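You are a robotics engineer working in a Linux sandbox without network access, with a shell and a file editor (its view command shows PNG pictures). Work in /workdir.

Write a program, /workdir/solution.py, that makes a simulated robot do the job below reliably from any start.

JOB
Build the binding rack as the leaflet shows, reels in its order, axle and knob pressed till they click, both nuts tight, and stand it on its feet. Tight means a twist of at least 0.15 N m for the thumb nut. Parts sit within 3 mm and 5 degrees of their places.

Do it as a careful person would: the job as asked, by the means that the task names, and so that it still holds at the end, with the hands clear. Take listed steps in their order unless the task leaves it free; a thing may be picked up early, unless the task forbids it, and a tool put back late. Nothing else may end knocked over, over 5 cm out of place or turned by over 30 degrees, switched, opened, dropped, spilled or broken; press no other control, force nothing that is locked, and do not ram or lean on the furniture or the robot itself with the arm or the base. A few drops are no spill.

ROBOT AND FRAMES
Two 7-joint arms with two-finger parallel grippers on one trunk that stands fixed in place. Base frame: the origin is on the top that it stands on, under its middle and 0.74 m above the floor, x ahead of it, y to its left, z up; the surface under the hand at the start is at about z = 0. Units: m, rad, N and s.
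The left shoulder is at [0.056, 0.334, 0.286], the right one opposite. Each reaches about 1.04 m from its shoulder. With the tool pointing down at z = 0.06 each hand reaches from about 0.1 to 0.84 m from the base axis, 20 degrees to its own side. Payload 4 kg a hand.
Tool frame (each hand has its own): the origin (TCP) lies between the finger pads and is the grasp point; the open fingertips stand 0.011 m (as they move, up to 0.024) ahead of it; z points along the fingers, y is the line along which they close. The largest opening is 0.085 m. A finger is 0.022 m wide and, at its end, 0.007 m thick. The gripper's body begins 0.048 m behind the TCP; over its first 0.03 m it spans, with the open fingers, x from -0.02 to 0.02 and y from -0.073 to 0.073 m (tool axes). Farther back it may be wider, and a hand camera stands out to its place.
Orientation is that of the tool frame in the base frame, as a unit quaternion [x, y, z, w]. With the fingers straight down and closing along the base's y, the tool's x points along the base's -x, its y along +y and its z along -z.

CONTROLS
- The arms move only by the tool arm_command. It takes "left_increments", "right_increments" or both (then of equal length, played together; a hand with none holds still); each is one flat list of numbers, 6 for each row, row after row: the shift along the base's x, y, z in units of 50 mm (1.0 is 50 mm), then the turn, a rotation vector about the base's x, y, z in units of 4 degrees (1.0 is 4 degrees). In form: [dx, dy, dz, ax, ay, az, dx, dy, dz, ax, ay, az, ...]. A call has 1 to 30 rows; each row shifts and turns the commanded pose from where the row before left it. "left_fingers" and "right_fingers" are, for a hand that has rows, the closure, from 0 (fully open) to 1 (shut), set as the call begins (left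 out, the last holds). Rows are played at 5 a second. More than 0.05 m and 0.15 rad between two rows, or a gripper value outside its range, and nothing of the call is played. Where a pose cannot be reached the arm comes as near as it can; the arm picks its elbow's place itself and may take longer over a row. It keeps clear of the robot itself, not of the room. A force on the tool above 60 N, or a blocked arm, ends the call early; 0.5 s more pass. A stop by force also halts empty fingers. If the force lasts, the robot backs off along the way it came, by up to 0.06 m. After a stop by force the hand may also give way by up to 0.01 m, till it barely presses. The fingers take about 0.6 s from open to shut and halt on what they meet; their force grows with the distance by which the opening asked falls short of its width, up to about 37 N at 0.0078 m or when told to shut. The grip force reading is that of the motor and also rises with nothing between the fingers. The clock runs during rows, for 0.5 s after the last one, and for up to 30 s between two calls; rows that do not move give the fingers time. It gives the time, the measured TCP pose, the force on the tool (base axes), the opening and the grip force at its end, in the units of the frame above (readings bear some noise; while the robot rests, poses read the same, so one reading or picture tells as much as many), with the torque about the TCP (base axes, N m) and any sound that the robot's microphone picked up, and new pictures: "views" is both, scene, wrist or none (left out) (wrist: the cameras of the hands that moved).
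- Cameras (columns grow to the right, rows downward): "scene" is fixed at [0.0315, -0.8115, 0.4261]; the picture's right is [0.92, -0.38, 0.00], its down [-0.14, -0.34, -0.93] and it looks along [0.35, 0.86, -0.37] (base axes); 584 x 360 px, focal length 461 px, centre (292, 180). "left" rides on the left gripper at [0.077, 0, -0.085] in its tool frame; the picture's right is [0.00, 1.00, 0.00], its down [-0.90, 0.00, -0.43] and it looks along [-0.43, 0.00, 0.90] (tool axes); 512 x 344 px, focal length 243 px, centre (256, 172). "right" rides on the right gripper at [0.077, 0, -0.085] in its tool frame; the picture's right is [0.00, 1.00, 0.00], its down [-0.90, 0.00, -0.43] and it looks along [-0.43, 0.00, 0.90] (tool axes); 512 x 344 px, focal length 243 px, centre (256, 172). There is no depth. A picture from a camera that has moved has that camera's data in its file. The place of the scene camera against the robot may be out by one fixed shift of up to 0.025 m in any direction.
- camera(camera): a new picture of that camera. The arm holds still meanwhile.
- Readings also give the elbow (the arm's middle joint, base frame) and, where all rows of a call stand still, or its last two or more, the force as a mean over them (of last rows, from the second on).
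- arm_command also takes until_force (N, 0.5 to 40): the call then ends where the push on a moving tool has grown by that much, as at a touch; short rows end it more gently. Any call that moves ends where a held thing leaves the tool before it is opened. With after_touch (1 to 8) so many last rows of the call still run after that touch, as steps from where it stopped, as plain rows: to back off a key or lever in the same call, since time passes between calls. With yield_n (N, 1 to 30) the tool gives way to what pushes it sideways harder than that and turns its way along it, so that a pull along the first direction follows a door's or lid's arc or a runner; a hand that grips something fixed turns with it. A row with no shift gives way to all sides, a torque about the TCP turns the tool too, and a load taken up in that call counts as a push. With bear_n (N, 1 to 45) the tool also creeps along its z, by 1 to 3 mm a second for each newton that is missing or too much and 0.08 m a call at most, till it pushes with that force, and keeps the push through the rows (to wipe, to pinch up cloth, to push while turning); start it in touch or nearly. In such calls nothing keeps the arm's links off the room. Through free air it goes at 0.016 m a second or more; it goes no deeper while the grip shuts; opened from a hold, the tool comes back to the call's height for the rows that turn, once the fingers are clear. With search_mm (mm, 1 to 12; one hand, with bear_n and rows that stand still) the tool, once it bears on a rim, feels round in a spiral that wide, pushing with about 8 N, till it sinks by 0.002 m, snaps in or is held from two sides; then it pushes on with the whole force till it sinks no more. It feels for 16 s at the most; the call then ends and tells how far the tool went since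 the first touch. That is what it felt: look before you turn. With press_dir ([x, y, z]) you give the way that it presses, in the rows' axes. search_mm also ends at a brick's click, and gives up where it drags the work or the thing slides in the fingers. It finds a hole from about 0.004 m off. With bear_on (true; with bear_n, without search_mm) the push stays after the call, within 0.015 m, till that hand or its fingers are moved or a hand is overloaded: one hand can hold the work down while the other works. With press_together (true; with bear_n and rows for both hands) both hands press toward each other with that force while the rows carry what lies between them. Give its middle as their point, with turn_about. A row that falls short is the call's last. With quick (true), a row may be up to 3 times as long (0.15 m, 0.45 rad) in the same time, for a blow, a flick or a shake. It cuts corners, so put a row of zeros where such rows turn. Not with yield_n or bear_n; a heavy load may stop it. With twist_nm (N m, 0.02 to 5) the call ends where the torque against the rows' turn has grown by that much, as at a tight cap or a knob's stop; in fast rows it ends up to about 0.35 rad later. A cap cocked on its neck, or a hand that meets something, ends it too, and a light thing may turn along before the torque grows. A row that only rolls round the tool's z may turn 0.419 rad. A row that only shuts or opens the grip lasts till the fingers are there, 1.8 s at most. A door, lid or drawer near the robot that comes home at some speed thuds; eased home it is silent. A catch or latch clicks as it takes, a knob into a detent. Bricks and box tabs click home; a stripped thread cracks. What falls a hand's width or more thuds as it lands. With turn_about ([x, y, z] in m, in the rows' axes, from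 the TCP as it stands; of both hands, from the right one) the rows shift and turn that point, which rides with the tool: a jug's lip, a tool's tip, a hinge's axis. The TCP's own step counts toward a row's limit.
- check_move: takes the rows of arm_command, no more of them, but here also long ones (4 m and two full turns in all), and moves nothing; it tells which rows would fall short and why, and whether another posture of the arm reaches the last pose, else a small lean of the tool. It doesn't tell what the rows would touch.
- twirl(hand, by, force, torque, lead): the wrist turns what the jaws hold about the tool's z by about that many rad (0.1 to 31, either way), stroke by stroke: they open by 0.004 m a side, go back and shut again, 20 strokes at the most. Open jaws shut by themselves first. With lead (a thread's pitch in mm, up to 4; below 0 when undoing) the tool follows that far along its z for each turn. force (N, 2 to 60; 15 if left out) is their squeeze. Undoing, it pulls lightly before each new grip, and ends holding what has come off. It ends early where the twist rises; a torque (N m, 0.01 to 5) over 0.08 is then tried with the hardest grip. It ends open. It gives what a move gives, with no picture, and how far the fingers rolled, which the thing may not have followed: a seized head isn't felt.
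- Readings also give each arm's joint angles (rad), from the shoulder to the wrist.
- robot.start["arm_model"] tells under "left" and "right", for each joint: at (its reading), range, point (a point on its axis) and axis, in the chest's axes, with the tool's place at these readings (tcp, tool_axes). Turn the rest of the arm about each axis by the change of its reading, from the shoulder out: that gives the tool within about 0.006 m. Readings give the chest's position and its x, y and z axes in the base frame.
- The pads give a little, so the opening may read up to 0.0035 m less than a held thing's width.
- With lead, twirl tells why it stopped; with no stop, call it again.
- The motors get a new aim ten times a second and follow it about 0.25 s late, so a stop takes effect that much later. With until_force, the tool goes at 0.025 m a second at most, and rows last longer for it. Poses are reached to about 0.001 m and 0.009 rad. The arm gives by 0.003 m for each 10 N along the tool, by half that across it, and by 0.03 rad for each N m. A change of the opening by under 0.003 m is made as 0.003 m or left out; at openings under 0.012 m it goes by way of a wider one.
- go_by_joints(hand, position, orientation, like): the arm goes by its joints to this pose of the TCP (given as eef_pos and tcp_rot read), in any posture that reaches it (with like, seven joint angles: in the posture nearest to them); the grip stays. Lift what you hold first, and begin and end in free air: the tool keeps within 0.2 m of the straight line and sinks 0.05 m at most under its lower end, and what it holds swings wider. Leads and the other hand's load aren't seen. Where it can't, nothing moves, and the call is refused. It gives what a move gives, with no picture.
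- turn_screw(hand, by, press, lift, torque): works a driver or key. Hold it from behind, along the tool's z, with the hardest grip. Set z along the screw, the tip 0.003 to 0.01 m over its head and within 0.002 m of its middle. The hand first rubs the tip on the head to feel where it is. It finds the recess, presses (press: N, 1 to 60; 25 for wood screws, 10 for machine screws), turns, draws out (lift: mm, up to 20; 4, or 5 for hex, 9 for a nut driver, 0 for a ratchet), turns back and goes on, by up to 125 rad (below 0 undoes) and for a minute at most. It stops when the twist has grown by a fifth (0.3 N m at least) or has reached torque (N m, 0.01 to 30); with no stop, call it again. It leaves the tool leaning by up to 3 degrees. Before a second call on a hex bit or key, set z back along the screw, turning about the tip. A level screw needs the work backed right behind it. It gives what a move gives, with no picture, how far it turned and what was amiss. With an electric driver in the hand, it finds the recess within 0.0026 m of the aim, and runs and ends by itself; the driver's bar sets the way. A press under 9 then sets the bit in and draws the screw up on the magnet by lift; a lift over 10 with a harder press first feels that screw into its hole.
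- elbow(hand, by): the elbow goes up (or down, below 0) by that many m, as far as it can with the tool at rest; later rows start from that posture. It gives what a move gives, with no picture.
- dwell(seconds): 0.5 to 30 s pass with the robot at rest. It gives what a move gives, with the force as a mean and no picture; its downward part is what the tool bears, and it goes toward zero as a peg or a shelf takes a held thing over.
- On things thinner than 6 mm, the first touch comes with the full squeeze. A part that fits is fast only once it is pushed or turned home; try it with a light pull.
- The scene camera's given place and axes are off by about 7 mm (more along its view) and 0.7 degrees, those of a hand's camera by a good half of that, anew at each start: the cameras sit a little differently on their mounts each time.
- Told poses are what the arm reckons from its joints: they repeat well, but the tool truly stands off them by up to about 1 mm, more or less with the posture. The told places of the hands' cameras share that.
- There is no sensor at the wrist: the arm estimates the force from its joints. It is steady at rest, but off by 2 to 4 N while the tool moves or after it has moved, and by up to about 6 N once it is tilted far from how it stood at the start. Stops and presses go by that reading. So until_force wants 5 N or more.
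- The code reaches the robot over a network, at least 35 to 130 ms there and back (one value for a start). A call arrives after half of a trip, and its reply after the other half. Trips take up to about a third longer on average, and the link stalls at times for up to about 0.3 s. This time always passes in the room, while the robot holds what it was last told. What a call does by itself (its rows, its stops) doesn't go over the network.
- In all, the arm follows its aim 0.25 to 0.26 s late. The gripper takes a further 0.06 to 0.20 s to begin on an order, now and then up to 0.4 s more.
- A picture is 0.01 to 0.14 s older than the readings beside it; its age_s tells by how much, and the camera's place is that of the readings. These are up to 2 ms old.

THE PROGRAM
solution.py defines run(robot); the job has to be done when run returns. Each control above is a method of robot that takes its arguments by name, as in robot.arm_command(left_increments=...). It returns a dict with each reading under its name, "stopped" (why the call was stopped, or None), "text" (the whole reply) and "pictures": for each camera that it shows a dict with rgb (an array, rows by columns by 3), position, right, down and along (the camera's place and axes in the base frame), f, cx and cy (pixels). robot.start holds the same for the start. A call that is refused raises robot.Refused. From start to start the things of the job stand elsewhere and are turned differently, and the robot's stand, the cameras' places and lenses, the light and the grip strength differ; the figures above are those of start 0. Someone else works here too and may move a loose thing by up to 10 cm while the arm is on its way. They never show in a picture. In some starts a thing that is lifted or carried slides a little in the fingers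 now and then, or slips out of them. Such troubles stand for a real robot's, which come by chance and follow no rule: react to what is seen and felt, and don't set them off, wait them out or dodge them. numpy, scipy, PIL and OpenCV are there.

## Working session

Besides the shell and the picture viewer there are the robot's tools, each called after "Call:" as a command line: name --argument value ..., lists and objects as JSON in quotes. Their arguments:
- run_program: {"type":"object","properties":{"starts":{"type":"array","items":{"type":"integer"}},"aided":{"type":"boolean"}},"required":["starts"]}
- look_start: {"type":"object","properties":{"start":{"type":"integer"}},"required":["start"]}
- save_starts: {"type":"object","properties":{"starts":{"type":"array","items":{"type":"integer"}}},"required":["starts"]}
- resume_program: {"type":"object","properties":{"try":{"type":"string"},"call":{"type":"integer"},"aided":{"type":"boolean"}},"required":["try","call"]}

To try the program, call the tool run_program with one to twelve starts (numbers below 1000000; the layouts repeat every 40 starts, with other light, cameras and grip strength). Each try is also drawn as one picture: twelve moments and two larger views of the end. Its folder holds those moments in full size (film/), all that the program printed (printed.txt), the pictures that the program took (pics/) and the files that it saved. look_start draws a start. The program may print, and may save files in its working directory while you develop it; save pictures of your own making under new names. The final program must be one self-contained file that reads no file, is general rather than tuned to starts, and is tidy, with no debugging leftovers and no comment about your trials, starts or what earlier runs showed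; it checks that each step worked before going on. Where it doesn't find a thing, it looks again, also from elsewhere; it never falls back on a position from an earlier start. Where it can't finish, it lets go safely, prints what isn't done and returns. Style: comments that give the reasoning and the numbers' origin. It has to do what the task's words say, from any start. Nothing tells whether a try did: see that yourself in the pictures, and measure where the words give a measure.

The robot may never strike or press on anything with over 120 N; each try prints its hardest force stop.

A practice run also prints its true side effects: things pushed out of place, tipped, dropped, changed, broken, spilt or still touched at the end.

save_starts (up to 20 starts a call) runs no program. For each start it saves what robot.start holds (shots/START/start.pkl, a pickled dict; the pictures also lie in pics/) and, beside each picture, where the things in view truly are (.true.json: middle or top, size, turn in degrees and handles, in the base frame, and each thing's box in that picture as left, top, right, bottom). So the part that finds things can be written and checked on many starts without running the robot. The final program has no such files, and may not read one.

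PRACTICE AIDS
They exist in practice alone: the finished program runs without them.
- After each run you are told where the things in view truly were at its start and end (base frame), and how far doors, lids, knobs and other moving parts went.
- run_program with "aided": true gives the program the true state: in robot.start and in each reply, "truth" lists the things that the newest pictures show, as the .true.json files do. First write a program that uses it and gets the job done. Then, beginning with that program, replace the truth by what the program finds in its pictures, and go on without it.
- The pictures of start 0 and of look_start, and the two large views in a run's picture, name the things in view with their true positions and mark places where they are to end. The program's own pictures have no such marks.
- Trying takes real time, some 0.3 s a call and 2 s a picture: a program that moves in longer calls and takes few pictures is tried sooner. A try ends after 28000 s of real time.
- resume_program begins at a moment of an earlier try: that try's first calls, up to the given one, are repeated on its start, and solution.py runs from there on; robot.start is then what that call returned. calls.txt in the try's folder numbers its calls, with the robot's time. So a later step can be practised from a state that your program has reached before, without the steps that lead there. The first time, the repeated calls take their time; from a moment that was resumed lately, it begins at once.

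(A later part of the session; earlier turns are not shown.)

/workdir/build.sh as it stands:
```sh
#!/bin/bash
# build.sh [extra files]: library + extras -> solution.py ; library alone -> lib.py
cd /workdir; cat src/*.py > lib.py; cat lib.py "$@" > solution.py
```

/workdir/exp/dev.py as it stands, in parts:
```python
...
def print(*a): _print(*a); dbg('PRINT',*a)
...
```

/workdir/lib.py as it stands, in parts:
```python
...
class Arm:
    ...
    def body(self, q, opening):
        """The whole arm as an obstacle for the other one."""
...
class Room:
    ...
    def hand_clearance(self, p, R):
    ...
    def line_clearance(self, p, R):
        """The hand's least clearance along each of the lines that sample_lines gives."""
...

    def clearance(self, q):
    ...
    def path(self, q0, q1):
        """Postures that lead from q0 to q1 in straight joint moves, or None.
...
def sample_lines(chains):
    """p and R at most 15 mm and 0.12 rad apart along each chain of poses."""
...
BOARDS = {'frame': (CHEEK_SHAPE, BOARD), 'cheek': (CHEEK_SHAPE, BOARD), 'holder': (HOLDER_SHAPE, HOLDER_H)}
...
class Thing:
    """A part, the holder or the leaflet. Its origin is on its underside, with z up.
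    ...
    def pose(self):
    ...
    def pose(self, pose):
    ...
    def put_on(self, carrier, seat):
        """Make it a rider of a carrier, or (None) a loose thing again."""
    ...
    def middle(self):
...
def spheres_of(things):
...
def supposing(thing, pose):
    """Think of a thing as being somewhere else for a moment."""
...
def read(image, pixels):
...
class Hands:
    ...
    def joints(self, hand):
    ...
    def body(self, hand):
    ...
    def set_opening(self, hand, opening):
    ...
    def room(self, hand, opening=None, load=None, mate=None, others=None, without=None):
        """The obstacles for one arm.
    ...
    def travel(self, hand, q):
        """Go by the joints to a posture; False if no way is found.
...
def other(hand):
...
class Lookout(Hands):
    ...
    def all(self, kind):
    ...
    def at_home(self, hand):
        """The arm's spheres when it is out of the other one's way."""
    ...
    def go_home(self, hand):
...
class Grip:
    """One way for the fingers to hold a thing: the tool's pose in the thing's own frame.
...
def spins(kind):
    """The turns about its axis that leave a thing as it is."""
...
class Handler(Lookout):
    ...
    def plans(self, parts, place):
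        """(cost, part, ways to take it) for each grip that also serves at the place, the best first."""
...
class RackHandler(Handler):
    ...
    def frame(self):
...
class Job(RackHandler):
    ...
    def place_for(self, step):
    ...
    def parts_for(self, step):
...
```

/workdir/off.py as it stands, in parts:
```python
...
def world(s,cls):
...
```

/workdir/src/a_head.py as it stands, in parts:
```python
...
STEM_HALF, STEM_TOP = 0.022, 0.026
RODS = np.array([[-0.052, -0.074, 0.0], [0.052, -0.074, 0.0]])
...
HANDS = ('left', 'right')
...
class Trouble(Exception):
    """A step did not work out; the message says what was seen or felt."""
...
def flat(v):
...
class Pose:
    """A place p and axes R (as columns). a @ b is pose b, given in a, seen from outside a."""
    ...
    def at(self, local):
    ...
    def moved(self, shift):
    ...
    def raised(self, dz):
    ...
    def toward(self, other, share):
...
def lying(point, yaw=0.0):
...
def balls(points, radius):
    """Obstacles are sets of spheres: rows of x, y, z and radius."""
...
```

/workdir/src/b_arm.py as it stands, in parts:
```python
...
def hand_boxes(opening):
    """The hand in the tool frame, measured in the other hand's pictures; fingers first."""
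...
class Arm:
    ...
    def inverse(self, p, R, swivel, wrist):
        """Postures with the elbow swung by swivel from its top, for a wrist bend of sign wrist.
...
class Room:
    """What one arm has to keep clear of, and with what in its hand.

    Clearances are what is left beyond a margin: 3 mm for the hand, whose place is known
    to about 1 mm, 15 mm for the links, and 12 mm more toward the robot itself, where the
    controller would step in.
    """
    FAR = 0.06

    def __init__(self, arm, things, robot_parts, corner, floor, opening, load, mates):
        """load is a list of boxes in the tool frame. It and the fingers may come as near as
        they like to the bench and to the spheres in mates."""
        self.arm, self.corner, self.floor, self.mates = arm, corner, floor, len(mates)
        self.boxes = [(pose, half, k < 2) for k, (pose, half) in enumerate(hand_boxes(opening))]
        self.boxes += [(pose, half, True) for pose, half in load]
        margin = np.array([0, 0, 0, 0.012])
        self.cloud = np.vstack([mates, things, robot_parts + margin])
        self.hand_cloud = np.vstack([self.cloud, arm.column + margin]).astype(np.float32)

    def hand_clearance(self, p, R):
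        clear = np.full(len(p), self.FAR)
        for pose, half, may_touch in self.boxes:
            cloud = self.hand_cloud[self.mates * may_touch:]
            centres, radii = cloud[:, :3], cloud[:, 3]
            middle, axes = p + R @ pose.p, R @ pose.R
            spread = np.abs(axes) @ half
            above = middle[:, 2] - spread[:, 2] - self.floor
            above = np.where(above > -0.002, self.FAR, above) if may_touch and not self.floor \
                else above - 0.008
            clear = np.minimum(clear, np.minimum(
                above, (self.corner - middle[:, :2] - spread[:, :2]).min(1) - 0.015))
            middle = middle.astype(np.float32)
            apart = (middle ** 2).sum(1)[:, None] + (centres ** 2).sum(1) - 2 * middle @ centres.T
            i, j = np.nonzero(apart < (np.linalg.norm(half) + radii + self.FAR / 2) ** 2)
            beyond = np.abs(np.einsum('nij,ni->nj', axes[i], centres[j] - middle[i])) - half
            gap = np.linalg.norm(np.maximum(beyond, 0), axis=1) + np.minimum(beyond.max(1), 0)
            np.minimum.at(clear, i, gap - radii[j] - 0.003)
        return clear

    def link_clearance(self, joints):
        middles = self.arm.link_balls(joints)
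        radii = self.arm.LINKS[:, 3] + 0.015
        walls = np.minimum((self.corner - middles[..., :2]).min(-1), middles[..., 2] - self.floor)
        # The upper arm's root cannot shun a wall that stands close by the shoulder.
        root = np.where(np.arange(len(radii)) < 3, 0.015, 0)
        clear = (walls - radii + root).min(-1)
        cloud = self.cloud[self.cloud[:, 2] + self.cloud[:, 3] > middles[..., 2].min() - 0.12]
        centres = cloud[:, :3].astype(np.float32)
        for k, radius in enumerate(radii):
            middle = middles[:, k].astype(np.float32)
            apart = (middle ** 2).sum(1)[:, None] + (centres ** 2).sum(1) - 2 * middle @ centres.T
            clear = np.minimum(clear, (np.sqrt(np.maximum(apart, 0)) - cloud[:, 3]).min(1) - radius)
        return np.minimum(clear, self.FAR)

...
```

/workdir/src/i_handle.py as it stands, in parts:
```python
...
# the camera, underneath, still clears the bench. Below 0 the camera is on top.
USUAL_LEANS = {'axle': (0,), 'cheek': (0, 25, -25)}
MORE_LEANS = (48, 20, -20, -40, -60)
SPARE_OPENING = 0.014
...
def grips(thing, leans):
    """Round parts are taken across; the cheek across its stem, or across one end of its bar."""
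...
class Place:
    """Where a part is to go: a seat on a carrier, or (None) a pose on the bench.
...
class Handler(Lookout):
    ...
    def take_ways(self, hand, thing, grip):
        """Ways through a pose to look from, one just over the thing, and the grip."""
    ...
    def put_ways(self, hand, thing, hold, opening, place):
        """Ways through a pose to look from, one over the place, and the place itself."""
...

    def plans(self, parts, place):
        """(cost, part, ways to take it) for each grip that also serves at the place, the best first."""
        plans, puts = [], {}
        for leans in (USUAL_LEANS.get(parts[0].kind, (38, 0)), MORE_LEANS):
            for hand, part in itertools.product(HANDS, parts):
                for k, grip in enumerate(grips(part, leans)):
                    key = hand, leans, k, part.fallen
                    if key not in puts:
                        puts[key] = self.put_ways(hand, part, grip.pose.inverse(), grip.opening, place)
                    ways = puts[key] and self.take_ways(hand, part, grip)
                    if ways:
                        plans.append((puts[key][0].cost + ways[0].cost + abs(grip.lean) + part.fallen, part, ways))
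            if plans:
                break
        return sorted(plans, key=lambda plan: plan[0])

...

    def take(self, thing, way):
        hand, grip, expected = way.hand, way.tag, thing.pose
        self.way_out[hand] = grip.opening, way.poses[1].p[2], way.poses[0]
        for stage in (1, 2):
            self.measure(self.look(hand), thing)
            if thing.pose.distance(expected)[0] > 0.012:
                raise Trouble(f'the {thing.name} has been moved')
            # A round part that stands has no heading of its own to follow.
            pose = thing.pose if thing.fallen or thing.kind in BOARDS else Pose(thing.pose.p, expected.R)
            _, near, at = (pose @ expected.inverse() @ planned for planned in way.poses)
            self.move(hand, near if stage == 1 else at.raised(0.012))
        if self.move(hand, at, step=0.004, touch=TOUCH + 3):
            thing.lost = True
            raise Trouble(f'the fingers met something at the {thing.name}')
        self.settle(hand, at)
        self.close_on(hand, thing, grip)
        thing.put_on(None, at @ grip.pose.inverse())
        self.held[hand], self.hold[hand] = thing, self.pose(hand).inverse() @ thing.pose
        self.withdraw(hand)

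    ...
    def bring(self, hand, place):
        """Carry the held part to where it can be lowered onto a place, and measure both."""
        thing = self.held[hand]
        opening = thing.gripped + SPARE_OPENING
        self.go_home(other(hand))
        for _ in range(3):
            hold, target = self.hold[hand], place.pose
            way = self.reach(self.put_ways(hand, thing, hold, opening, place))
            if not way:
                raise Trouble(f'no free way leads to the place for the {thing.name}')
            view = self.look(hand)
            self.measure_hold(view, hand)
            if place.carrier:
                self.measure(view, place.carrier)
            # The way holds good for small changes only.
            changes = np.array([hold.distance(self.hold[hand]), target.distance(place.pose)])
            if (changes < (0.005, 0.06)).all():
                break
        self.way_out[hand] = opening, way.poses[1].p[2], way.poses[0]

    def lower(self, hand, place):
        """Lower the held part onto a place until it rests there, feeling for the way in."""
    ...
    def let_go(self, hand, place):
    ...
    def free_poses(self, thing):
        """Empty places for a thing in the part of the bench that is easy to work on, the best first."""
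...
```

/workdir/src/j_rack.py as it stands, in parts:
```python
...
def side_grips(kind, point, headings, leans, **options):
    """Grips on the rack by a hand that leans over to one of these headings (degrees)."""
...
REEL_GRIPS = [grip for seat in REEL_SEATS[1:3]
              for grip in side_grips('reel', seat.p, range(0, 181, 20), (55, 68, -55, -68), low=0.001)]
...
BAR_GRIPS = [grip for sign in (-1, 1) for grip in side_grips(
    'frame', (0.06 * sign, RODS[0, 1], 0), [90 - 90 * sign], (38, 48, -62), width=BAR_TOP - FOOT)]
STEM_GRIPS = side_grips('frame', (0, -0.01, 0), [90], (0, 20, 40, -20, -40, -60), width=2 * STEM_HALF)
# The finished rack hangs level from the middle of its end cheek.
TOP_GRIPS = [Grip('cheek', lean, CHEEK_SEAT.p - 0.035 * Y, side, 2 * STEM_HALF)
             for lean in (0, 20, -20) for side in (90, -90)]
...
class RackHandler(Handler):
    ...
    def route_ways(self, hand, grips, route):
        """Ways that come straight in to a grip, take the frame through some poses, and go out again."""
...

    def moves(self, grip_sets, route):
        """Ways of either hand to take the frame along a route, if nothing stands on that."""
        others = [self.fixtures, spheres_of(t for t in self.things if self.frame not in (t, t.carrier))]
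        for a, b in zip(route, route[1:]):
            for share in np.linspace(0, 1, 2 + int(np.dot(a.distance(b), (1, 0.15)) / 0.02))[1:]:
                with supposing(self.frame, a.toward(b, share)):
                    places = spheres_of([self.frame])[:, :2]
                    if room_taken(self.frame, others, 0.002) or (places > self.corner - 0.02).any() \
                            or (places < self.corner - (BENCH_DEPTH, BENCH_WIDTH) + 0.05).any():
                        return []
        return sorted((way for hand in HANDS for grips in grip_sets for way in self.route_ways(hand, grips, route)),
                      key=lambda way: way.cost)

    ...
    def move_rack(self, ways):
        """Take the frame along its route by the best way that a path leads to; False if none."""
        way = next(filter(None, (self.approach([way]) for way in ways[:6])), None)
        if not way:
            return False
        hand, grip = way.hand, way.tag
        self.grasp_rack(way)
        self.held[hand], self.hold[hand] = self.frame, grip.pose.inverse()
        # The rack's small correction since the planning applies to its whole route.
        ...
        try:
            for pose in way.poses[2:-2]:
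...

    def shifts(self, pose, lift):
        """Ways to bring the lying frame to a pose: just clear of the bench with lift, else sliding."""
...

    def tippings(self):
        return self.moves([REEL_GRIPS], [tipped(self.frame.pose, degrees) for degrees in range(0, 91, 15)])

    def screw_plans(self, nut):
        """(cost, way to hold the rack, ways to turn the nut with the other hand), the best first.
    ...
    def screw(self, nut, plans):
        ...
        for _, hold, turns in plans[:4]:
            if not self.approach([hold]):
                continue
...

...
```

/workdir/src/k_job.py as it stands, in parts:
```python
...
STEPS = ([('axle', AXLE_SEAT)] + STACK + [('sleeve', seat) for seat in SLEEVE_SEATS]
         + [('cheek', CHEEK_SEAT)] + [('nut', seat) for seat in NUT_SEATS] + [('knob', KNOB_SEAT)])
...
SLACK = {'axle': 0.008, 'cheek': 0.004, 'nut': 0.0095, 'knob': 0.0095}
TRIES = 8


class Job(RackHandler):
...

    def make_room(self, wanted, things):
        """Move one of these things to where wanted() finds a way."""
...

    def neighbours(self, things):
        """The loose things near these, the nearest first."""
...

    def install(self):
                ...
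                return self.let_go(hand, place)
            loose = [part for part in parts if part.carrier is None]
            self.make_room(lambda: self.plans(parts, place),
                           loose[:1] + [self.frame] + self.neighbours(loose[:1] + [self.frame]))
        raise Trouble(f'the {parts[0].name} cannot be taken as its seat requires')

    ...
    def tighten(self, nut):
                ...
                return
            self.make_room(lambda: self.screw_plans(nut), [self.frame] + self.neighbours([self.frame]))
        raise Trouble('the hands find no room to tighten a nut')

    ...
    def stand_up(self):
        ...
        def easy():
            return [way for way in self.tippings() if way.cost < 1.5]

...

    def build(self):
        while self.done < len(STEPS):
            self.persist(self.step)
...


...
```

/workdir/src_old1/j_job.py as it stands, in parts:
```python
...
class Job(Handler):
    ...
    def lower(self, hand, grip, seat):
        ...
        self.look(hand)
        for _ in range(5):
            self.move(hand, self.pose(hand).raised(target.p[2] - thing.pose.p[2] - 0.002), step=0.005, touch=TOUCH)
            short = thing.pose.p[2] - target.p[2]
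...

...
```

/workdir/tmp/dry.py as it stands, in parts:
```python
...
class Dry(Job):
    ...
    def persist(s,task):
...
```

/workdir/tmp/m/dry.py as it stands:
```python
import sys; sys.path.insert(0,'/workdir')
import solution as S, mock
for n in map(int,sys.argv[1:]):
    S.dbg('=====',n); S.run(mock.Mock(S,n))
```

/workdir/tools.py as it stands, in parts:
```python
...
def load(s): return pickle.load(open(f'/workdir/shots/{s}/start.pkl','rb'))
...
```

View /workdir/runs/024_start2/film.png

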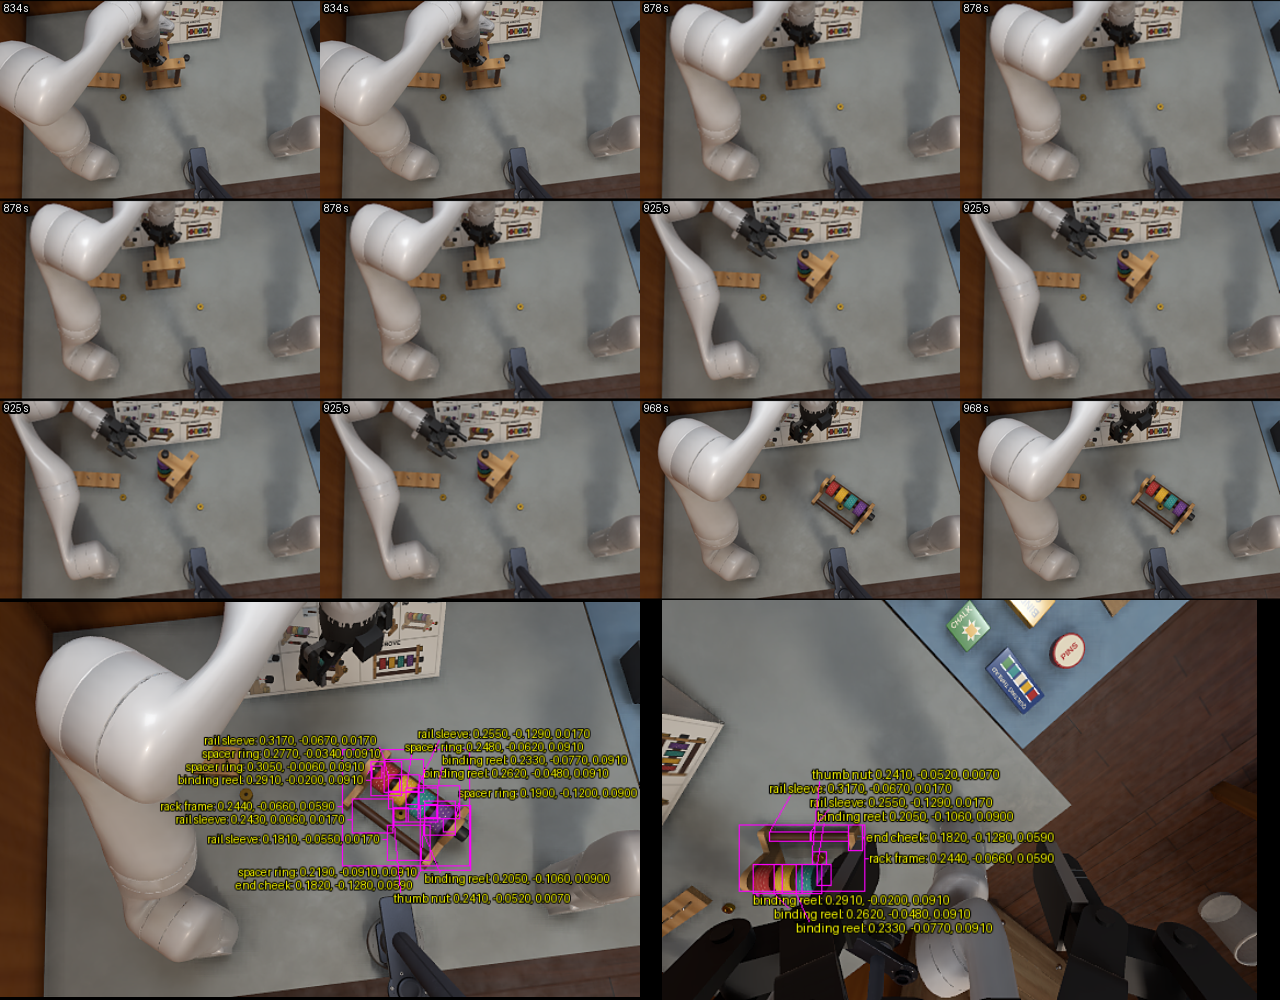

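```bash
cd /workdir && cat tmp/w.py; ./py tmp/w.py 1 6 7 14
```

```text
from off import *
W=pickle.load(open('tmp/worlds.pkl','rb'))
ims=[]
for s in sorted(W):
    J=world(s,Job); im=np.full((420,560,3),235,np.uint8)
    P=lambda p:(int(280-(p[1]-0.05)*420),int(360-p[0]*420))
    for b in J.fixtures[J.fixtures[:,2]<0.3]: cv2.circle(im,P(b),int(b[3]*420),(90,90,90),-1)
    col=dict(leaflet=(200,200,200),holder=(170,120,60),frame=(220,130,30),cheek=(230,190,120),reel=(60,60,220),spacer=(90,40,20),nut=(220,200,0),knob=(0,0,0),axle=(255,0,0),sleeve=(80,30,30))
    for t in J.things:
        for b in t.balls(): cv2.circle(im,P(b),max(1,int(b[3]*420)),col[t.kind],-1)
    cv2.line(im,P((J.corner[0],1)),P((J.corner[0],-1)),(255,0,0)); cv2.line(im,P((1,J.corner[1])),P((-1,J.corner[1])),(255,0,0))
    ims.append(im); print(s,J.frame.pose.p[:2],'stem %.0f'%np.degrees(wrap(J.frame.pose.yaw+np.pi/2)),J.corner)
save('a',tile(ims,4,sorted(W)),0.85)
0 [0.2591 0.065 ] stem -178 [0.745 0.64 ]
1 [0.3428 0.0966] stem -83 [0.645 0.745]
2 [0.422  0.0854] stem 3 [0.745 0.65 ]
3 [0.343  0.1869] stem 82 [0.745 0.695]
4 [0.3795 0.1721] stem 80 [0.75 0.69]
6 [0.1932 0.3641] stem 93 [0.695 0.695]
7 [0.2904 0.0528] stem 0 [0.65  0.635]
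9 [0.4557 0.1015] stem -1 [0.74  0.645]
10 [ 0.1683 -0.1276] stem -147 [0.695 0.495]
12 [0.4255 0.1775] stem 1 [0.745 0.745]
13 [ 0.3779 -0.1289] stem -13 [0.695 0.495]
14 [0.3779 0.2638] stem 85 [0.75 0.75]
17 [ 0.3878 -0.1104] stem 68 [0.745 0.445]
22 [0.2689 0.2925] stem 54 [0.695 0.605]
```

View /workdir/tmp/a.png

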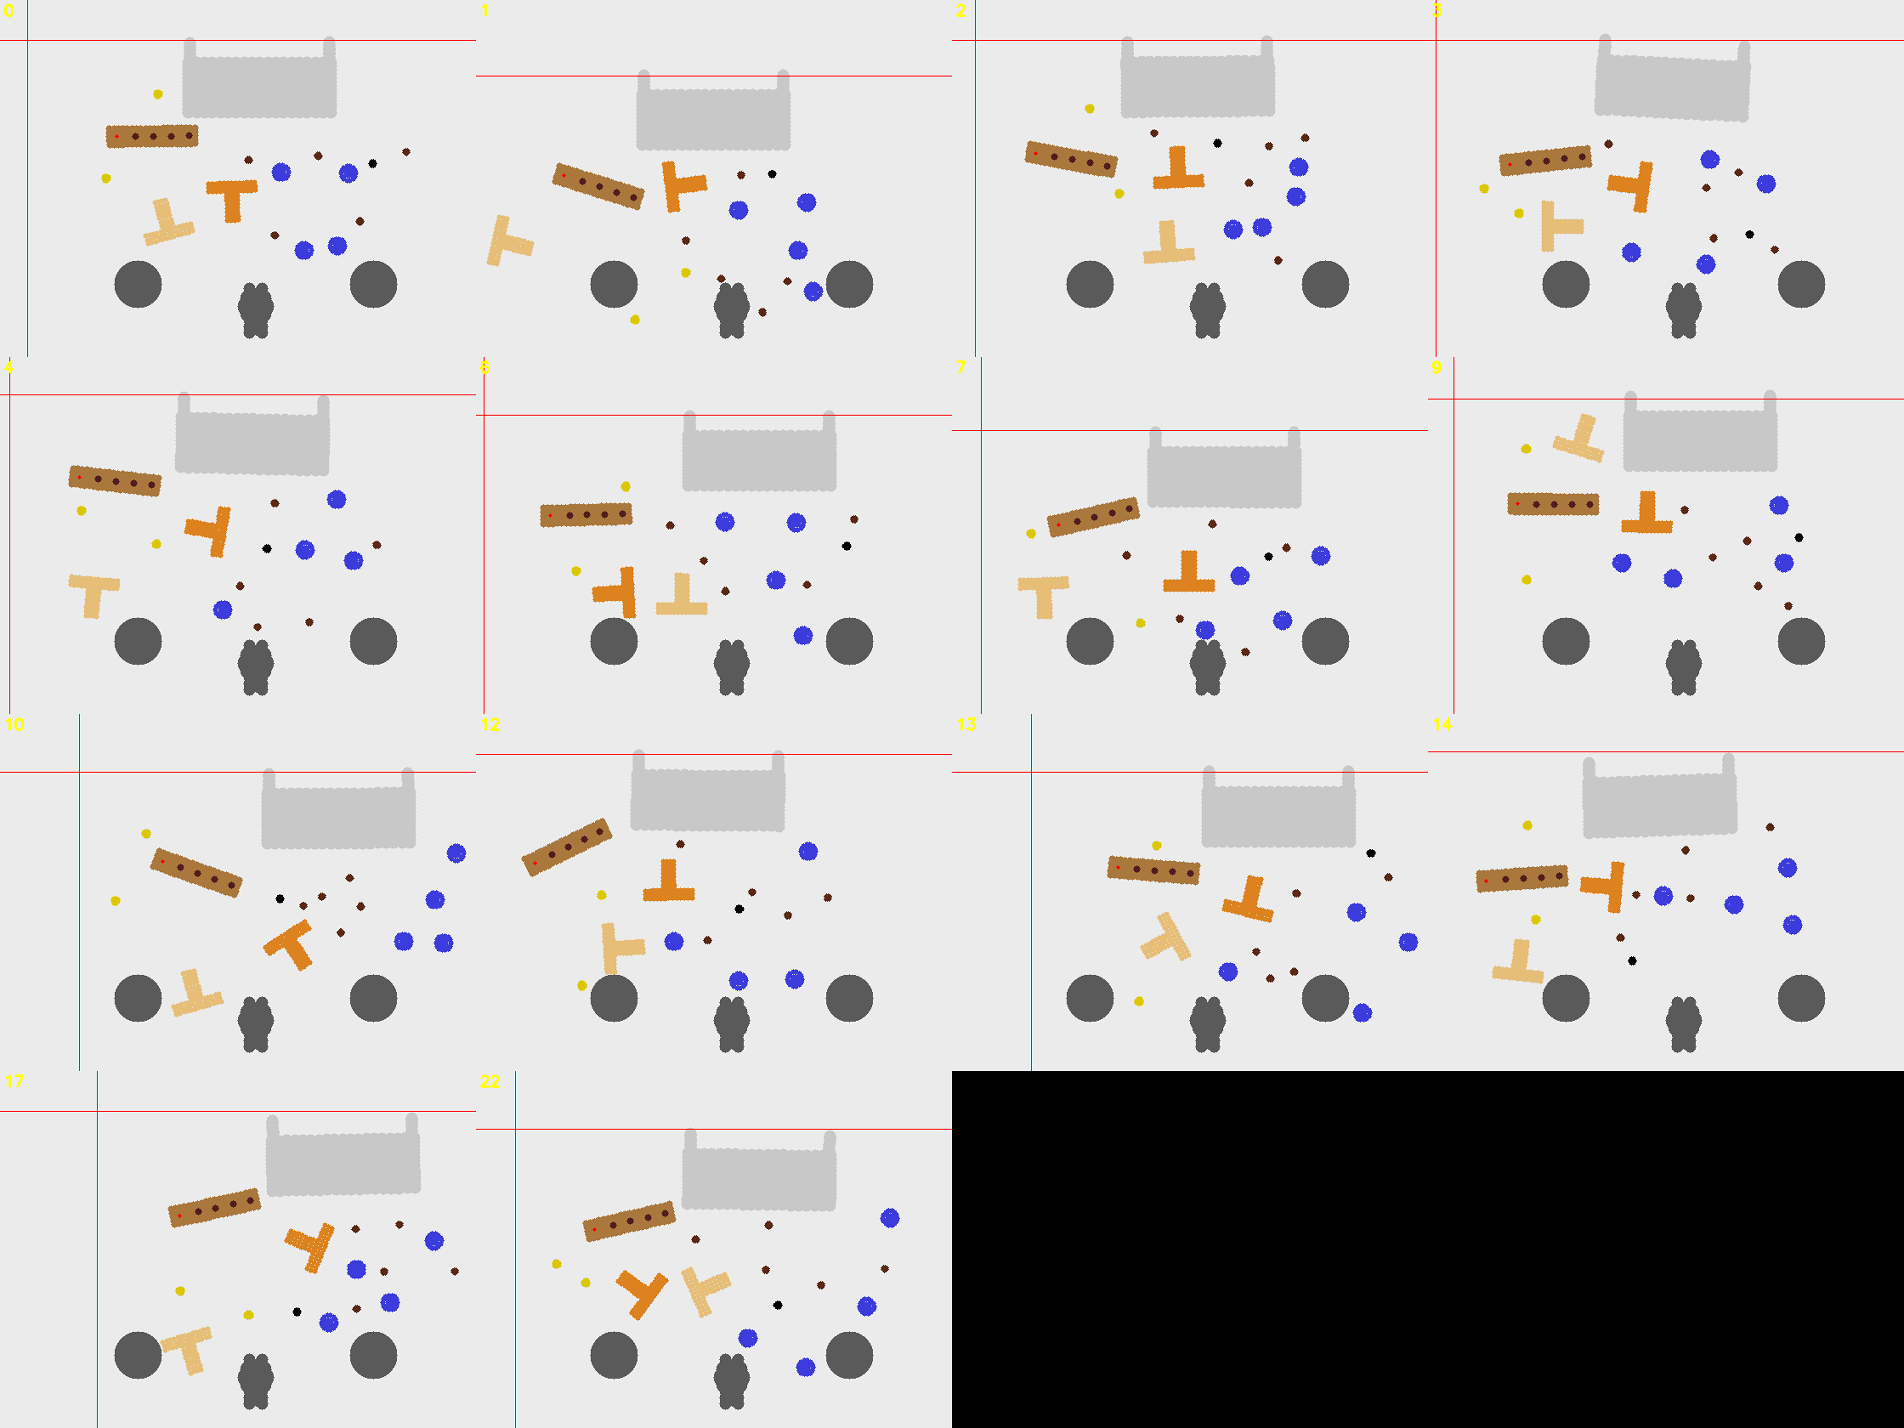

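```bash
cd /workdir && ./build.sh && cat > tmp/f1.py <<'P'
from dry import *
def upto(s,n):
    J=world(s,Dry); J.log=[]
    while J.done<n: J.persist(J.step)
    return J
if __name__=='__main__':
    J=upto(1,9); place,parts=J.place_for(9),J.parts_for(9); print(parts[0].pose.p)
    for c,p,ways in J.plans(parts,place):
        for w in ways[:6]:
            h=w.hand; J.go_home(other(h)); J.set_opening(h,w.tag.opening); room=J.room(h,others=J.body(other(h))+[0,0,0,0.02])
            print('%.2f'%c,h,'%.0f'%np.degrees(w.tag.lean),'%.2f'%w.cost,w.poses[0].p,w.q.round(2),J.joints(h).round(2),room.clearance(np.array([w.q])),room.path(J.joints(h),w.q) is not None)
    for s,n in((7,6),):
        J=upto(s,n); p=J.parts_for(n)[0]; print(p.pose.p)
        for hand in HANDS:
          for lean in (0,20,38,48,-20,-40,-60):
            g=Grip('reel',lean); r=J.room(hand,opening=g.opening,without=p,others=J.at_home(other(hand)))
            P=[p.pose@sp@g.pose for sp in spins('reel')]
            cl=r.hand_clearance(np.array([a.p for a in P]),np.array([a.R for a in P])); print(hand,lean,cl.max(),cl.argmax()*15)
P
cd tmp && PYTHONPATH=/workdir/tmp ../py tmp/f1.py
```

```text
Traceback (most recent call last):
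  File "/workdir/tmp/f1.py", line 1, in <module>
    from dry import *
  File "/workdir/tmp/dry.py", line 1, in <module>
    from off import *
  File "/workdir/off.py", line 2, in <module>
    from tools import *
  File "/workdir/tools.py", line 1, in <module>
    import pickle, json, numpy as np, cv2, glob, os
ModuleNotFoundError: No module named 'cv2'
```

```bash
cd /workdir && ./py tmp/f1.py
```

```text
[-0.0173 -0.0864 -0.    ]
3.30 left 38 2.43 [-0.0369 -0.1203  0.1579] [ 1.68  1.05 -0.5   0.94  0.45  1.91 -0.01] [-0.79 -0.14  0.    1.53  0.    1.75  0.  ] [0.0186] False
[ 0.092   0.0066 -0.    ]
left 0 -0.017889742933416875 15
left 20 -0.0016177545881776905 30
left 38 -0.0015299539749698875 330
left 48 -0.0010125718350917955 330
left -20 0.00377292686320783 180
left -40 0.003800229398864724 210
left -60 0.00016326798899316246 150
right 0 -0.017889742933416875 15
right 20 -0.0016177545881776905 30
right 38 -0.0015299539749698875 330
right 48 -0.0010125718350917955 330
right -20 0.00377292686320783 180
right -40 0.003800229398864724 210
right -60 0.00016326798899316246 150
```

```bash
cd /workdir && cat > tmp/g2.py <<'P'
from off import *
W=pickle.load(open('tmp/worlds.pkl','rb'))
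def gap(a,B):
    A=a.balls(); return (np.linalg.norm(A[:,None,:2]-B[:,:2],axis=2)-A[:,3:]-B[:,3]).min()
for s in sorted(W):
    J=world(s,Job); L=[t for t in J.things if t.carrier is None and t.kind!='leaflet']
    F=J.fixtures[J.fixtures[:,2]<0.06]
    print(s,J.corner,'things',np.sort([gap(t,spheres_of(o for o in J.things if o is not t and o.carrier is not t)) for t in L])[:6:2].round(3),'robot',np.sort([gap(t,F) for t in L])[:3].round(3),'frame',(J.corner-J.frame.middle[:2]).round(2),'holder',(J.corner-J.all('holder')[0].middle[:2]).round(2))
P
./py tmp/g2.py
```

```text
0 [0.745 0.64 ] things [0.015 0.03  0.037] robot [0.058 0.068 0.118] frame [0.45 0.57] holder [0.27 0.35]
1 [0.645 0.745] things [0.024 0.036 0.05 ] robot [0.021 0.025 0.025] frame [0.31 0.62] holder [0.31 0.37]
2 [0.745 0.65 ] things [0.023 0.025 0.03 ] robot [0.082 0.086 0.147] frame [0.36 0.57] holder [0.33 0.27]
3 [0.745 0.695] things [0.034 0.038 0.039] robot [0.046 0.053 0.06 ] frame [0.41 0.54] holder [0.34 0.31]
4 [0.75 0.69] things [0.038 0.041 0.042] robot [0.036 0.076 0.095] frame [0.38 0.55] holder [0.24 0.3 ]
6 [0.695 0.695] things [0.031 0.04  0.047] robot [0.019 0.051 0.089] frame [0.5  0.36] holder [0.28 0.29]
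7 [0.65  0.635] things [0.026 0.03  0.037] robot [0.012 0.047 0.054] frame [0.39 0.58] holder [0.24 0.31]
9 [0.74  0.645] things [0.033 0.039 0.051] robot [0.042 0.134 0.139] frame [0.32 0.54] holder [0.3  0.28]
10 [0.695 0.495] things [0.023 0.033 0.038] robot [0.044 0.101 0.13 ] frame [0.5 0.6] holder [0.28 0.33]
12 [0.745 0.745] things [0.023 0.032 0.051] robot [0.015 0.031 0.031] frame [0.35 0.57] holder [0.26 0.28]
13 [0.695 0.495] things [0.025 0.036 0.044] robot [0.03  0.053 0.068] frame [0.35 0.62] holder [0.28 0.34]
14 [0.75 0.75] things [0.026 0.027 0.034] robot [0.026 0.128 0.149] frame [0.37 0.52] holder [0.35 0.3 ]
17 [0.745 0.445] things [0.021 0.036 0.045] robot [0.018 0.076 0.076] frame [0.37 0.59] holder [0.27 0.33]
22 [0.695 0.605] things [0.023 0.037 0.062] robot [0.039 0.048 0.066] frame [0.45 0.34] holder [0.26 0.32]
```

```bash
cd /workdir && cat > tmp/ed.py <<'P'
def rep(f,a,b):
    s=open('/workdir/src/'+f).read(); assert s.count(a)==1,(f,a,s.count(a)); open('/workdir/src/'+f,'w').write(s.replace(a,b))
def between(f,a,b,new):
    s=open('/workdir/src/'+f).read(); i=s.index(a); j=s.index(b,i) if b else len(s); open('/workdir/src/'+f,'w').write(s[:i]+new+s[j:])
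P
python - <<'P'
import sys; sys.path.insert(0,'/workdir/tmp')
from ed import *
between('b_arm.py','    Clearances are what is left','    def link_clearance','''    Clearances are what is left beyond a margin: 3 mm for the hand, whose place is known
    to about 1 mm, 15 mm for the links, and 12 mm more toward the robot itself, where the
    controller would step in. A load has none, since it may lie close by its neighbours.
    """
    FAR = 0.06

    def __init__(self, arm, things, robot_parts, corner, floor, opening, load, mates):
        """load is a list of boxes in the tool frame. It and the fingers may come as near as
        they like to the bench and to the spheres in mates."""
        self.arm, self.corner, self.floor = arm, corner, floor
        margin = np.array([0, 0, 0, 0.012])
        self.cloud = np.vstack([mates, things, robot_parts + margin])
        for_hand = np.vstack([self.cloud, arm.column + margin]) + (0, 0, 0, 0.003)
        for_load = np.vstack([things, robot_parts, arm.column]) - (0, 0, 0, 0.002)
        self.boxes = [(pose, half, k < 2, for_hand[len(mates) * (k < 2):].astype(np.float32))
                      for k, (pose, half) in enumerate(hand_boxes(opening))]
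        self.boxes += [(pose, half, True, for_load.astype(np.float32)) for pose, half in load]

    def hand_clearance(self, p, R):
        clear = np.full(len(p), self.FAR)
        for pose, half, may_touch, cloud in self.boxes:
            centres, radii = cloud[:, :3], cloud[:, 3]
            middle, axes = p + R @ pose.p, R @ pose.R
            spread = np.abs(axes) @ half
            above = middle[:, 2] - spread[:, 2] - self.floor
            above = np.where(above > -0.002, self.FAR, above) if may_touch and not self.floor \\
                else above - 0.008
            clear = np.minimum(clear, np.minimum(
                above, (self.corner - middle[:, :2] - spread[:, :2]).min(1) - 0.015))
            middle = middle.astype(np.float32)
            apart = (middle ** 2).sum(1)[:, None] + (centres ** 2).sum(1) - 2 * middle @ centres.T
            i, j = np.nonzero(apart < (np.linalg.norm(half) + radii + self.FAR / 2) ** 2)
            beyond = np.abs(np.einsum('nij,ni->nj', axes[i], centres[j] - middle[i])) - half
            gap = np.linalg.norm(np.maximum(beyond, 0), axis=1) + np.minimum(beyond.max(1), 0)
            np.minimum.at(clear, i, gap - radii[j])
        return clear

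''')
between('i_handle.py','    def plans(self','    def take(self','''    def leads_to(self, way):
        """Whether a path leads to the start of a way, with both arms setting out from home."""
        room = self.room(way.hand, way.tag.opening, others=self.at_home(other(way.hand)) + (0, 0, 0, 0.02))
        return room.path(self.homes[way.hand].q, way.q) is not None

    def plans(self, parts, place):
        """Yield (part, way to take it) for grips that also serve at the place, the best first."""
        for leans in (usual_leans(parts[0].kind), MORE_LEANS):
            ranked, puts = [], {}
            for hand, part in itertools.product(HANDS, parts):
                for k, grip in enumerate(grips(part, leans)):
                    key = hand, k, part.fallen
                    if key not in puts:
                        puts[key] = self.put_ways(hand, part, grip.pose.inverse(), grip.opening, place)
                    ranked += [(puts[key][0].cost + way.cost + abs(grip.lean) + part.fallen + 0.3 * rank, part, way)
                               for rank, way in enumerate(puts[key] and self.take_ways(hand, part, grip)[:3])]
            for _, part, way in sorted(ranked, key=lambda entry: entry[0])[:8]:
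                if self.leads_to(way):
                    yield part, way

    def approach(self, way):
        """Bring an empty hand to the start of a way, with the other one out of the way; False if it cannot."""
        self.go_home(other(way.hand))
        self.set_opening(way.hand, way.tag.opening)
        if self.travel(way.hand, way.q):
            return True
        self.go_home(way.hand)
        return self.travel(way.hand, way.q)

    def fetch(self, plans):
        """Take a part by the first plan that the arm can follow; gives the hand, or None."""
        for part, way in plans:
            if self.approach(way):
                self.take(part, way)
                return way.hand
        return None

''')
rep('i_handle.py',"USUAL_LEANS = {'axle': (0,), 'cheek': (0, 25, -25)}\n","USUAL_LEANS = {'axle': (0,), 'cheek': (0, 25, -25), 'nut': (0, 38), 'knob': (0, 38)}\n")
rep('i_handle.py',"usual_leans(parts[0].kind)","USUAL_LEANS.get(parts[0].kind, (38, 0))")
rep('j_rack.py',"way = next(filter(None, (self.approach([way]) for way in ways[:6])), None)","way = next((way for way in ways[:6] if self.approach(way)), None)")
rep('j_rack.py',"if not self.approach([hold]):","if not self.approach(hold):")
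rep('j_rack.py',"STEM_GRIPS = side_grips('frame', (0, -0.01, 0), [90], (0, 20, 40, -20, -40, -60), width=2 * STEM_HALF)",
 "STEM_GRIPS = [grip for y in (-0.035, -0.01) for grip in side_grips(\n    'frame', y * Y, [90], (0, 20, 40, -1, -20, -40, -60), width=2 * STEM_HALF)]")
between('j_rack.py','    def shifts(self','    def tippings','''    def shifts(self, pose):
        """Ways to bring the lying frame to a pose.

        Bare or finished it is carried just over the bench or what lies on that, so that a
        slip does no harm. With loose parts on it, it is slid.
        """
        start, riders = self.frame.pose, len(self.frame.riders)
        for lift in (0.006, 0.04) * (riders == 0) + (0.006,) * any(r.kind == 'knob' for r in self.frame.riders):
            route = [start] + [start.toward(pose, share).raised(lift) for share in (0, 0.5, 1)] + [pose]
            if ways := self.moves([TOP_GRIPS if riders else STEM_GRIPS], route):
                return ways
        return self.moves([BAR_GRIPS], [start, pose])

''')
between('k_job.py','    def make_room','    def neighbours','''    def relocate(self, thing, poses, wanted):
        """Move a thing to the first of these poses that it can get to and where wanted() holds."""
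        for pose in poses:
            place = Place(None, pose)
            if thing is self.frame:
                ways = self.shifts(pose)
            else:
                ways = list(itertools.islice(self.plans([thing], place), 2))
            with supposing(thing, pose):
                if not (ways and wanted()):
                    continue
            if thing is self.frame:
                if self.move_rack(ways):
                    return True
            elif hand := self.fetch(ways):
                self.lower(hand, place)
                self.let_go(hand, place)
                return True
        return False

    def make_room(self, wanted, things):
        """Move one of these things, or of their neighbours, to where wanted() holds.

        If no single move does that, a neighbour is cleared away to give the next try more room.
        """
        neighbours = self.neighbours(things)
        for thing in things[:1] + neighbours + things[1:]:
            if thing in neighbours:
                with supposing(thing, Pose((-2, 0, 0))):
                    if not wanted():
                        continue
            if self.relocate(thing, self.free_poses(thing)[:60 if thing.kind in BOARDS else 6], wanted):
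                return
        for thing in neighbours:
            away = [pose for pose in self.free_poses(thing)
                    if all(np.linalg.norm(pose.p - near.middle) > 0.25 for near in things)]
            if self.relocate(thing, away[:6], lambda: True):
                return
        raise Trouble(f'the hands cannot get at the {things[0].name} as they need to')

    def workable(self):
        """Whether, with the frame where it is, a hand gets to each seat and to both nuts with ease."""
        before = [(thing, thing.carrier, thing.seat) for thing in self.things if thing.carrier is not self.frame]
        try:
            for step in range(self.done, len(STEPS)):
                place, part = self.place_for(step), self.parts_for(step)[0]
                part.put_on(self.frame, place.seat)
                if part.kind == 'nut':
                    costs = (cost - 1 for cost, *_ in self.screw_plans(part))
                else:
                    costs = (way.cost for grip in grips(part, USUAL_LEANS.get(part.kind, (38, 0))) for hand in HANDS
                             for way in self.put_ways(hand, part, grip.pose.inverse(), grip.opening, place))
                if not any(cost < EASY for cost in costs):
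                    return False
            return True
        finally:
            for thing, carrier, seat in before:
                thing.put_on(carrier, seat)

''')
rep('k_job.py',"TRIES = 8\n","TRIES = 8\nEASY = 1.5               # a way that costs more comes close to things or to the joints' ends\n")
rep('k_job.py',"way.cost < 1.5]","way.cost < EASY]")
rep('k_job.py','''            loose = [part for part in parts if part.carrier is None]
            self.make_room(lambda: self.plans(parts, place),
                           loose[:1] + [self.frame] + self.neighbours(loose[:1] + [self.frame]))
''','''            self.make_room(lambda: any(self.plans(parts, place)),
                           [part for part in parts if part.carrier is None][:1] + [self.frame])
''')
rep('k_job.py',"[self.frame] + self.neighbours([self.frame]))","[self.frame])")
rep('k_job.py',"for _ in range(3):\n            hand = hand or","for _ in range(5):\n            hand = hand or")
rep('k_job.py','''    def build(self):
''','''    def prepare(self):
        """While the frame is bare and easy to carry, move it if it lies badly for the work to come."""
        for _ in range(4):
            if self.workable():
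                return
            self.make_room(self.workable, [self.frame])

    def build(self):
        self.persist(self.prepare)
''')
P
./build.sh; cat >> off.py <<'P'
def random_world(seed,cls):
    W=pickle.load(open('/workdir/tmp/worlds.pkl','rb')); rng=np.random.default_rng(seed); S=sorted(W)
    s=S[rng.integers(len(S))]; J=world(s,cls); F=J.fixtures[J.fixtures[:,2]<0.06]
    def gap(a,B):
        A=a.balls(); return (np.linalg.norm(A[:,None,:2]-B[:,:2],axis=2)-A[:,3:]-B[:,3]).min()
    placed=J.all('leaflet')
    for kind in ('holder','frame','cheek','reel','spacer','nut','knob'):
        pool=[(np.append(c,0)-Thing(k,Pose(p,R)).middle,Pose(p,R).yaw) for c,T in W.values() for k,col,p,R in T if k==kind]
        for t in J.all(kind):
            for n in range(10000):
                d,yaw=pool[rng.integers(len(pool))]
                xy=J.corner-d[:2]+rng.normal(0,0.015 if kind=='holder' else 0.04+n*1e-4,2)
                t.pose=lying(0*Z,yaw if kind=='holder' else rng.uniform(0,7)); t.pose=t.pose.moved(flat(np.append(xy,0)-t.middle))
                b=t.balls()[:,:2]
                if gap(t,spheres_of(placed))>0.02 and gap(t,F)>0.012 and (b<J.corner-0.04).all() and (b>J.corner-(0.74,1.08)).all(): break
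            placed.append(t)
    return J
_world=world
def world(s,cls,_r=[0]):
    if s<1000: return _world(s,cls)
    return random_world(s,cls)
P
(timeout 550 ./py tmp/dry.py 1 7 > tmp/d1.txt 2>&1 &) ; timeout 550 ./py tmp/dry.py 14 6 ; sleep 5; cat tmp/d1.txt
```

```text
14 OK cpu 30 t 548 ROOM(frame RACK:l0/1.0[7]@0.38,0.26,-5 8s) ax:l0/0.4 sp:l38/0.5 re:l38/0.8 sp:l38/0.5 re:l38/1.5 sp:l38/0.5 re:l38/0.2 sp:l38/0.3 re:l38/1.5 sp:l38/1.5 sl:l38/0.2 sl:l38/0.2 sl:l0/0.2 sl:l0/0.2 ch:l25/0.7 nu:l0/0.3 RACK:l55/0.3[3]@0.30,0.27,45 turn r 4.6 nu:l38/0.1 RACK:r55/0.7[3]@0.30,0.27,45 turn l 4.6 kn:l38/0.4 ROOM(frame RACK:l20/0.1[7]@0.30,0.27,45 5s) RACK:l68/1.1[9]@0.32,0.13,0
6 FAIL the hands cannot get at the frame as they need to cpu 72 t 340 ROOM(frame nu:l38/1.9 11s) ROOM(frame ch:r0/1.0 11s) ROOM(frame sp:l0/0.4 14s) ROOM(frame sp:l0/0.3 15s) ax:l20/0.2 sp:l38/0.2 re:l38/1.2 sp:l38/0.2 re:l38/1.1 sp:l38/0.3 re:l38/0.8 sp:l38/1.2 re:l38/0.3 sp:l38/1.8 ROOM(frame 14s)
```

```bash
cd /workdir && cat tmp/d1.txt; cat > tmp/f2.py <<'P'
from dry import *
J=world(6,Dry); J.log=[]; f=J.frame; print(f.pose.p,np.degrees(f.pose.yaw))
for t in J.all('cheek')+J.all('nut'): t.pose=Pose((-2,0,0))
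for hand in HANDS:
  for name,G in (('stem',STEM_GRIPS),('bar',BAR_GRIPS)):
    for g in G:
        at=f.pose@g.pose; out=at@Pose(-0.11*Z)
        r=J.room(hand,opening=g.opening,others=J.at_home(other(hand)))
        cl=r.line_clearance(*sample_lines([[out,at]]))
        w=J.ways(hand,[(0,[out,at],g)],opening=g.opening,others=J.at_home(other(hand)),without=f)
        print(hand,name,g.pose.p.round(3),'%.0f'%np.degrees(g.lean),cl,[round(x.cost,2) for x in w])
P
./py tmp/f2.py
```

```text
[ 0.1932  0.3641 -0.    ] 3.2054670975451263
left stem [ 0.    -0.035  0.025] 0 [-0.0025] []
left stem [ 0.    -0.031  0.027] 20 [-0.0025] []
left stem [ 0.    -0.028  0.027] 40 [-0.0016] []
left stem [ 0.    -0.035  0.025] -1 [-0.0025] []
left stem [ 0.    -0.031  0.027] -20 [-0.0025] []
left stem [ 0.    -0.028  0.027] -40 [-0.0016] []
left stem [ 0.    -0.025  0.023] -60 [0.002] []
left stem [ 0.    -0.01   0.025] 0 [-0.0025] []
left stem [ 0.    -0.006  0.027] 20 [-0.0005] []
left stem [ 0.    -0.003  0.027] 40 [0.0021] []
left stem [ 0.    -0.01   0.025] -1 [-0.0025] []
left stem [ 0.    -0.006  0.027] -20 [-0.0005] []
left stem [ 0.    -0.003  0.027] -40 [0.0021] []
left stem [ 0.    -0.     0.023] -60 [0.002] []
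left bar [-0.068 -0.074  0.028] 38 [-0.0828] []
left bar [-0.069 -0.074  0.026] 48 [-0.0788] []
left bar [-0.071 -0.074  0.023] -62 [-0.0775] []
left bar [ 0.068 -0.074  0.028] 38 [-0.027] []
left bar [ 0.069 -0.074  0.026] 48 [-0.0325] []
left bar [ 0.071 -0.074  0.023] -62 [-0.0429] []
right stem [ 0.    -0.035  0.025] 0 [-0.0025] []
right stem [ 0.    -0.031  0.027] 20 [-0.0025] []
right stem [ 0.    -0.028  0.027] 40 [-0.0016] []
right stem [ 0.    -0.035  0.025] -1 [-0.0025] []
right stem [ 0.    -0.031  0.027] -20 [-0.0025] []
right stem [ 0.    -0.028  0.027] -40 [-0.0016] []
right stem [ 0.    -0.025  0.023] -60 [0.002] []
right stem [ 0.    -0.01   0.025] 0 [-0.0025] []
right stem [ 0.    -0.006  0.027] 20 [-0.0005] []
right stem [ 0.    -0.003  0.027] 40 [0.0021] []
right stem [ 0.    -0.01   0.025] -1 [-0.0025] []
right stem [ 0.    -0.006  0.027] -20 [-0.0005] []
right stem [ 0.    -0.003  0.027] -40 [0.0021] []
right stem [ 0.    -0.     0.023] -60 [0.002] []
right bar [-0.068 -0.074  0.028] 38 [-0.0828] []
right bar [-0.069 -0.074  0.026] 48 [-0.0788] []
right bar [-0.071 -0.074  0.023] -62 [-0.0775] []
right bar [ 0.068 -0.074  0.028] 38 [-0.027] []
right bar [ 0.069 -0.074  0.026] 48 [-0.0325] []
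right bar [ 0.071 -0.074  0.023] -62 [-0.0429] []
```

```bash
cd /workdir && cat tmp/d1.txt; python - <<'P'
import sys; sys.path.insert(0,'/workdir/tmp')
from ed import *
rep('j_rack.py',"# The finished rack hangs","ROD_GRIPS = [Grip('rod', lean, rod, side, low=low) for rod in RODS for side in range(0, 360, 30)\n             for lean, low in ((0, 0.165), (38, 0.10))]\n# The finished rack hangs")
between('j_rack.py',"        start, riders = self.frame.pose","    def tippings",'''        start, riders = self.frame.pose, self.frame.riders
        carries = [] if riders else itertools.product((STEM_GRIPS, ROD_GRIPS), (0.006, 0.04))
        for grips, lift in [(TOP_GRIPS, 0.006)] if riders and riders[-1].kind == 'knob' else carries:
            route = [start] + [start.toward(pose, share).raised(lift) for share in (0, 0.5, 1)] + [pose]
            if ways := self.moves(grips, route):
                return ways
        return self.moves(BAR_GRIPS, [start, pose])

''')
rep('j_rack.py',"def moves(self, grip_sets, route)","def moves(self, grips, route)")
rep('j_rack.py',"""        return sorted((way for hand in HANDS for grips in grip_sets for way in self.route_ways(hand, grips, route)),
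                      key=lambda way: way.cost)""","""        return sorted((way for hand in HANDS for way in self.route_ways(hand, grips, route)), key=lambda way: way.cost)""")
rep('j_rack.py',"self.moves([REEL_GRIPS], [","self.moves(REEL_GRIPS, [")
P
./build.sh; ps aux | grep dry.py | head -3;  timeout 550 ./py tmp/dry.py 6 ; cat tmp/d1.txt
```

```text
1 FAIL the hands cannot get at the spacer as they need to cpu 121 t 235 ax:l0/0.3 sp:l38/0.3 re:l38/0.2 sp:l38/0.2 re:r38/0.2 sp:r38/0.8 re:r38/1.4 sp:r38/2.4 re:r38/0.2 ROOM(spacer nu:r38/0.6 33s) ROOM(spacer kn:r0/0.2 33s) ROOM(spacer 41s)
agent     5568  0.0  0.0   7696  3220 ?        S    10:32   0:00 timeout 550 ./py tmp/dry.py 1 7
agent     5611  0.0  0.0   4320  2672 ?        S    10:34   0:00 grep dry.py
6 OK cpu 29 t 527 ROOM(frame RACK:l38/0.4[7]@0.19,0.36,3 6s) ax:l0/0.1 sp:l38/0.2 re:l38/1.2 sp:l38/0.1 re:l38/1.0 sp:l38/0.2 re:l38/0.7 sp:l38/1.1 re:l38/0.2 sp:l38/1.7 sl:l38/0.2 sl:l38/0.2 sl:l38/0.1 sl:l38/0.2 ch:l25/0.3 nu:l0/0.2 RACK:r55/1.0[3]@0.28,0.33,0 turn l 4.6 nu:l38/0.2 RACK:r55/1.1[3]@0.28,0.33,0 turn l 4.6 kn:l38/1.7 ROOM(frame RACK:l20/0.2[7]@0.28,0.33,0 4s) RACK:l68/0.4[9]@0.28,0.23,-0
1 FAIL the hands cannot get at the spacer as they need to cpu 121 t 235 ax:l0/0.3 sp:l38/0.3 re:l38/0.2 sp:l38/0.2 re:r38/0.2 sp:r38/0.8 re:r38/1.4 sp:r38/2.4 re:r38/0.2 ROOM(spacer nu:r38/0.6 33s) ROOM(spacer kn:r0/0.2 33s) ROOM(spacer 41s)
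7 OK cpu 44 t 555 ROOM(frame RACK:r-20/0.4[7]@0.29,0.05,-90 5s) ax:l0/0.1 sp:r38/0.2 re:r38/0.2 sp:r38/0.7 re:r38/0.1 sp:l38/0.7 re:l-60/3.0 sp:l38/1.4 re:r38/0.3 sp:l38/1.1 sl:l38/0.6 sl:l38/0.1 sl:l38/0.2 sl:l38/0.2 ch:l-25/1.3 nu:l0/0.4 RACK:r55/0.3[3]@0.30,0.03,-135 turn l 3.1 nu:l38/1.0 RACK:l55/0.2[3]@0.30,0.03,-135 turn r 4.6 kn:r0/0.7 ROOM(frame RACK:l20/0.2[7]@0.30,0.03,-135 17s) RACK:l55/1.3[9]@0.20,0.02,-180
```

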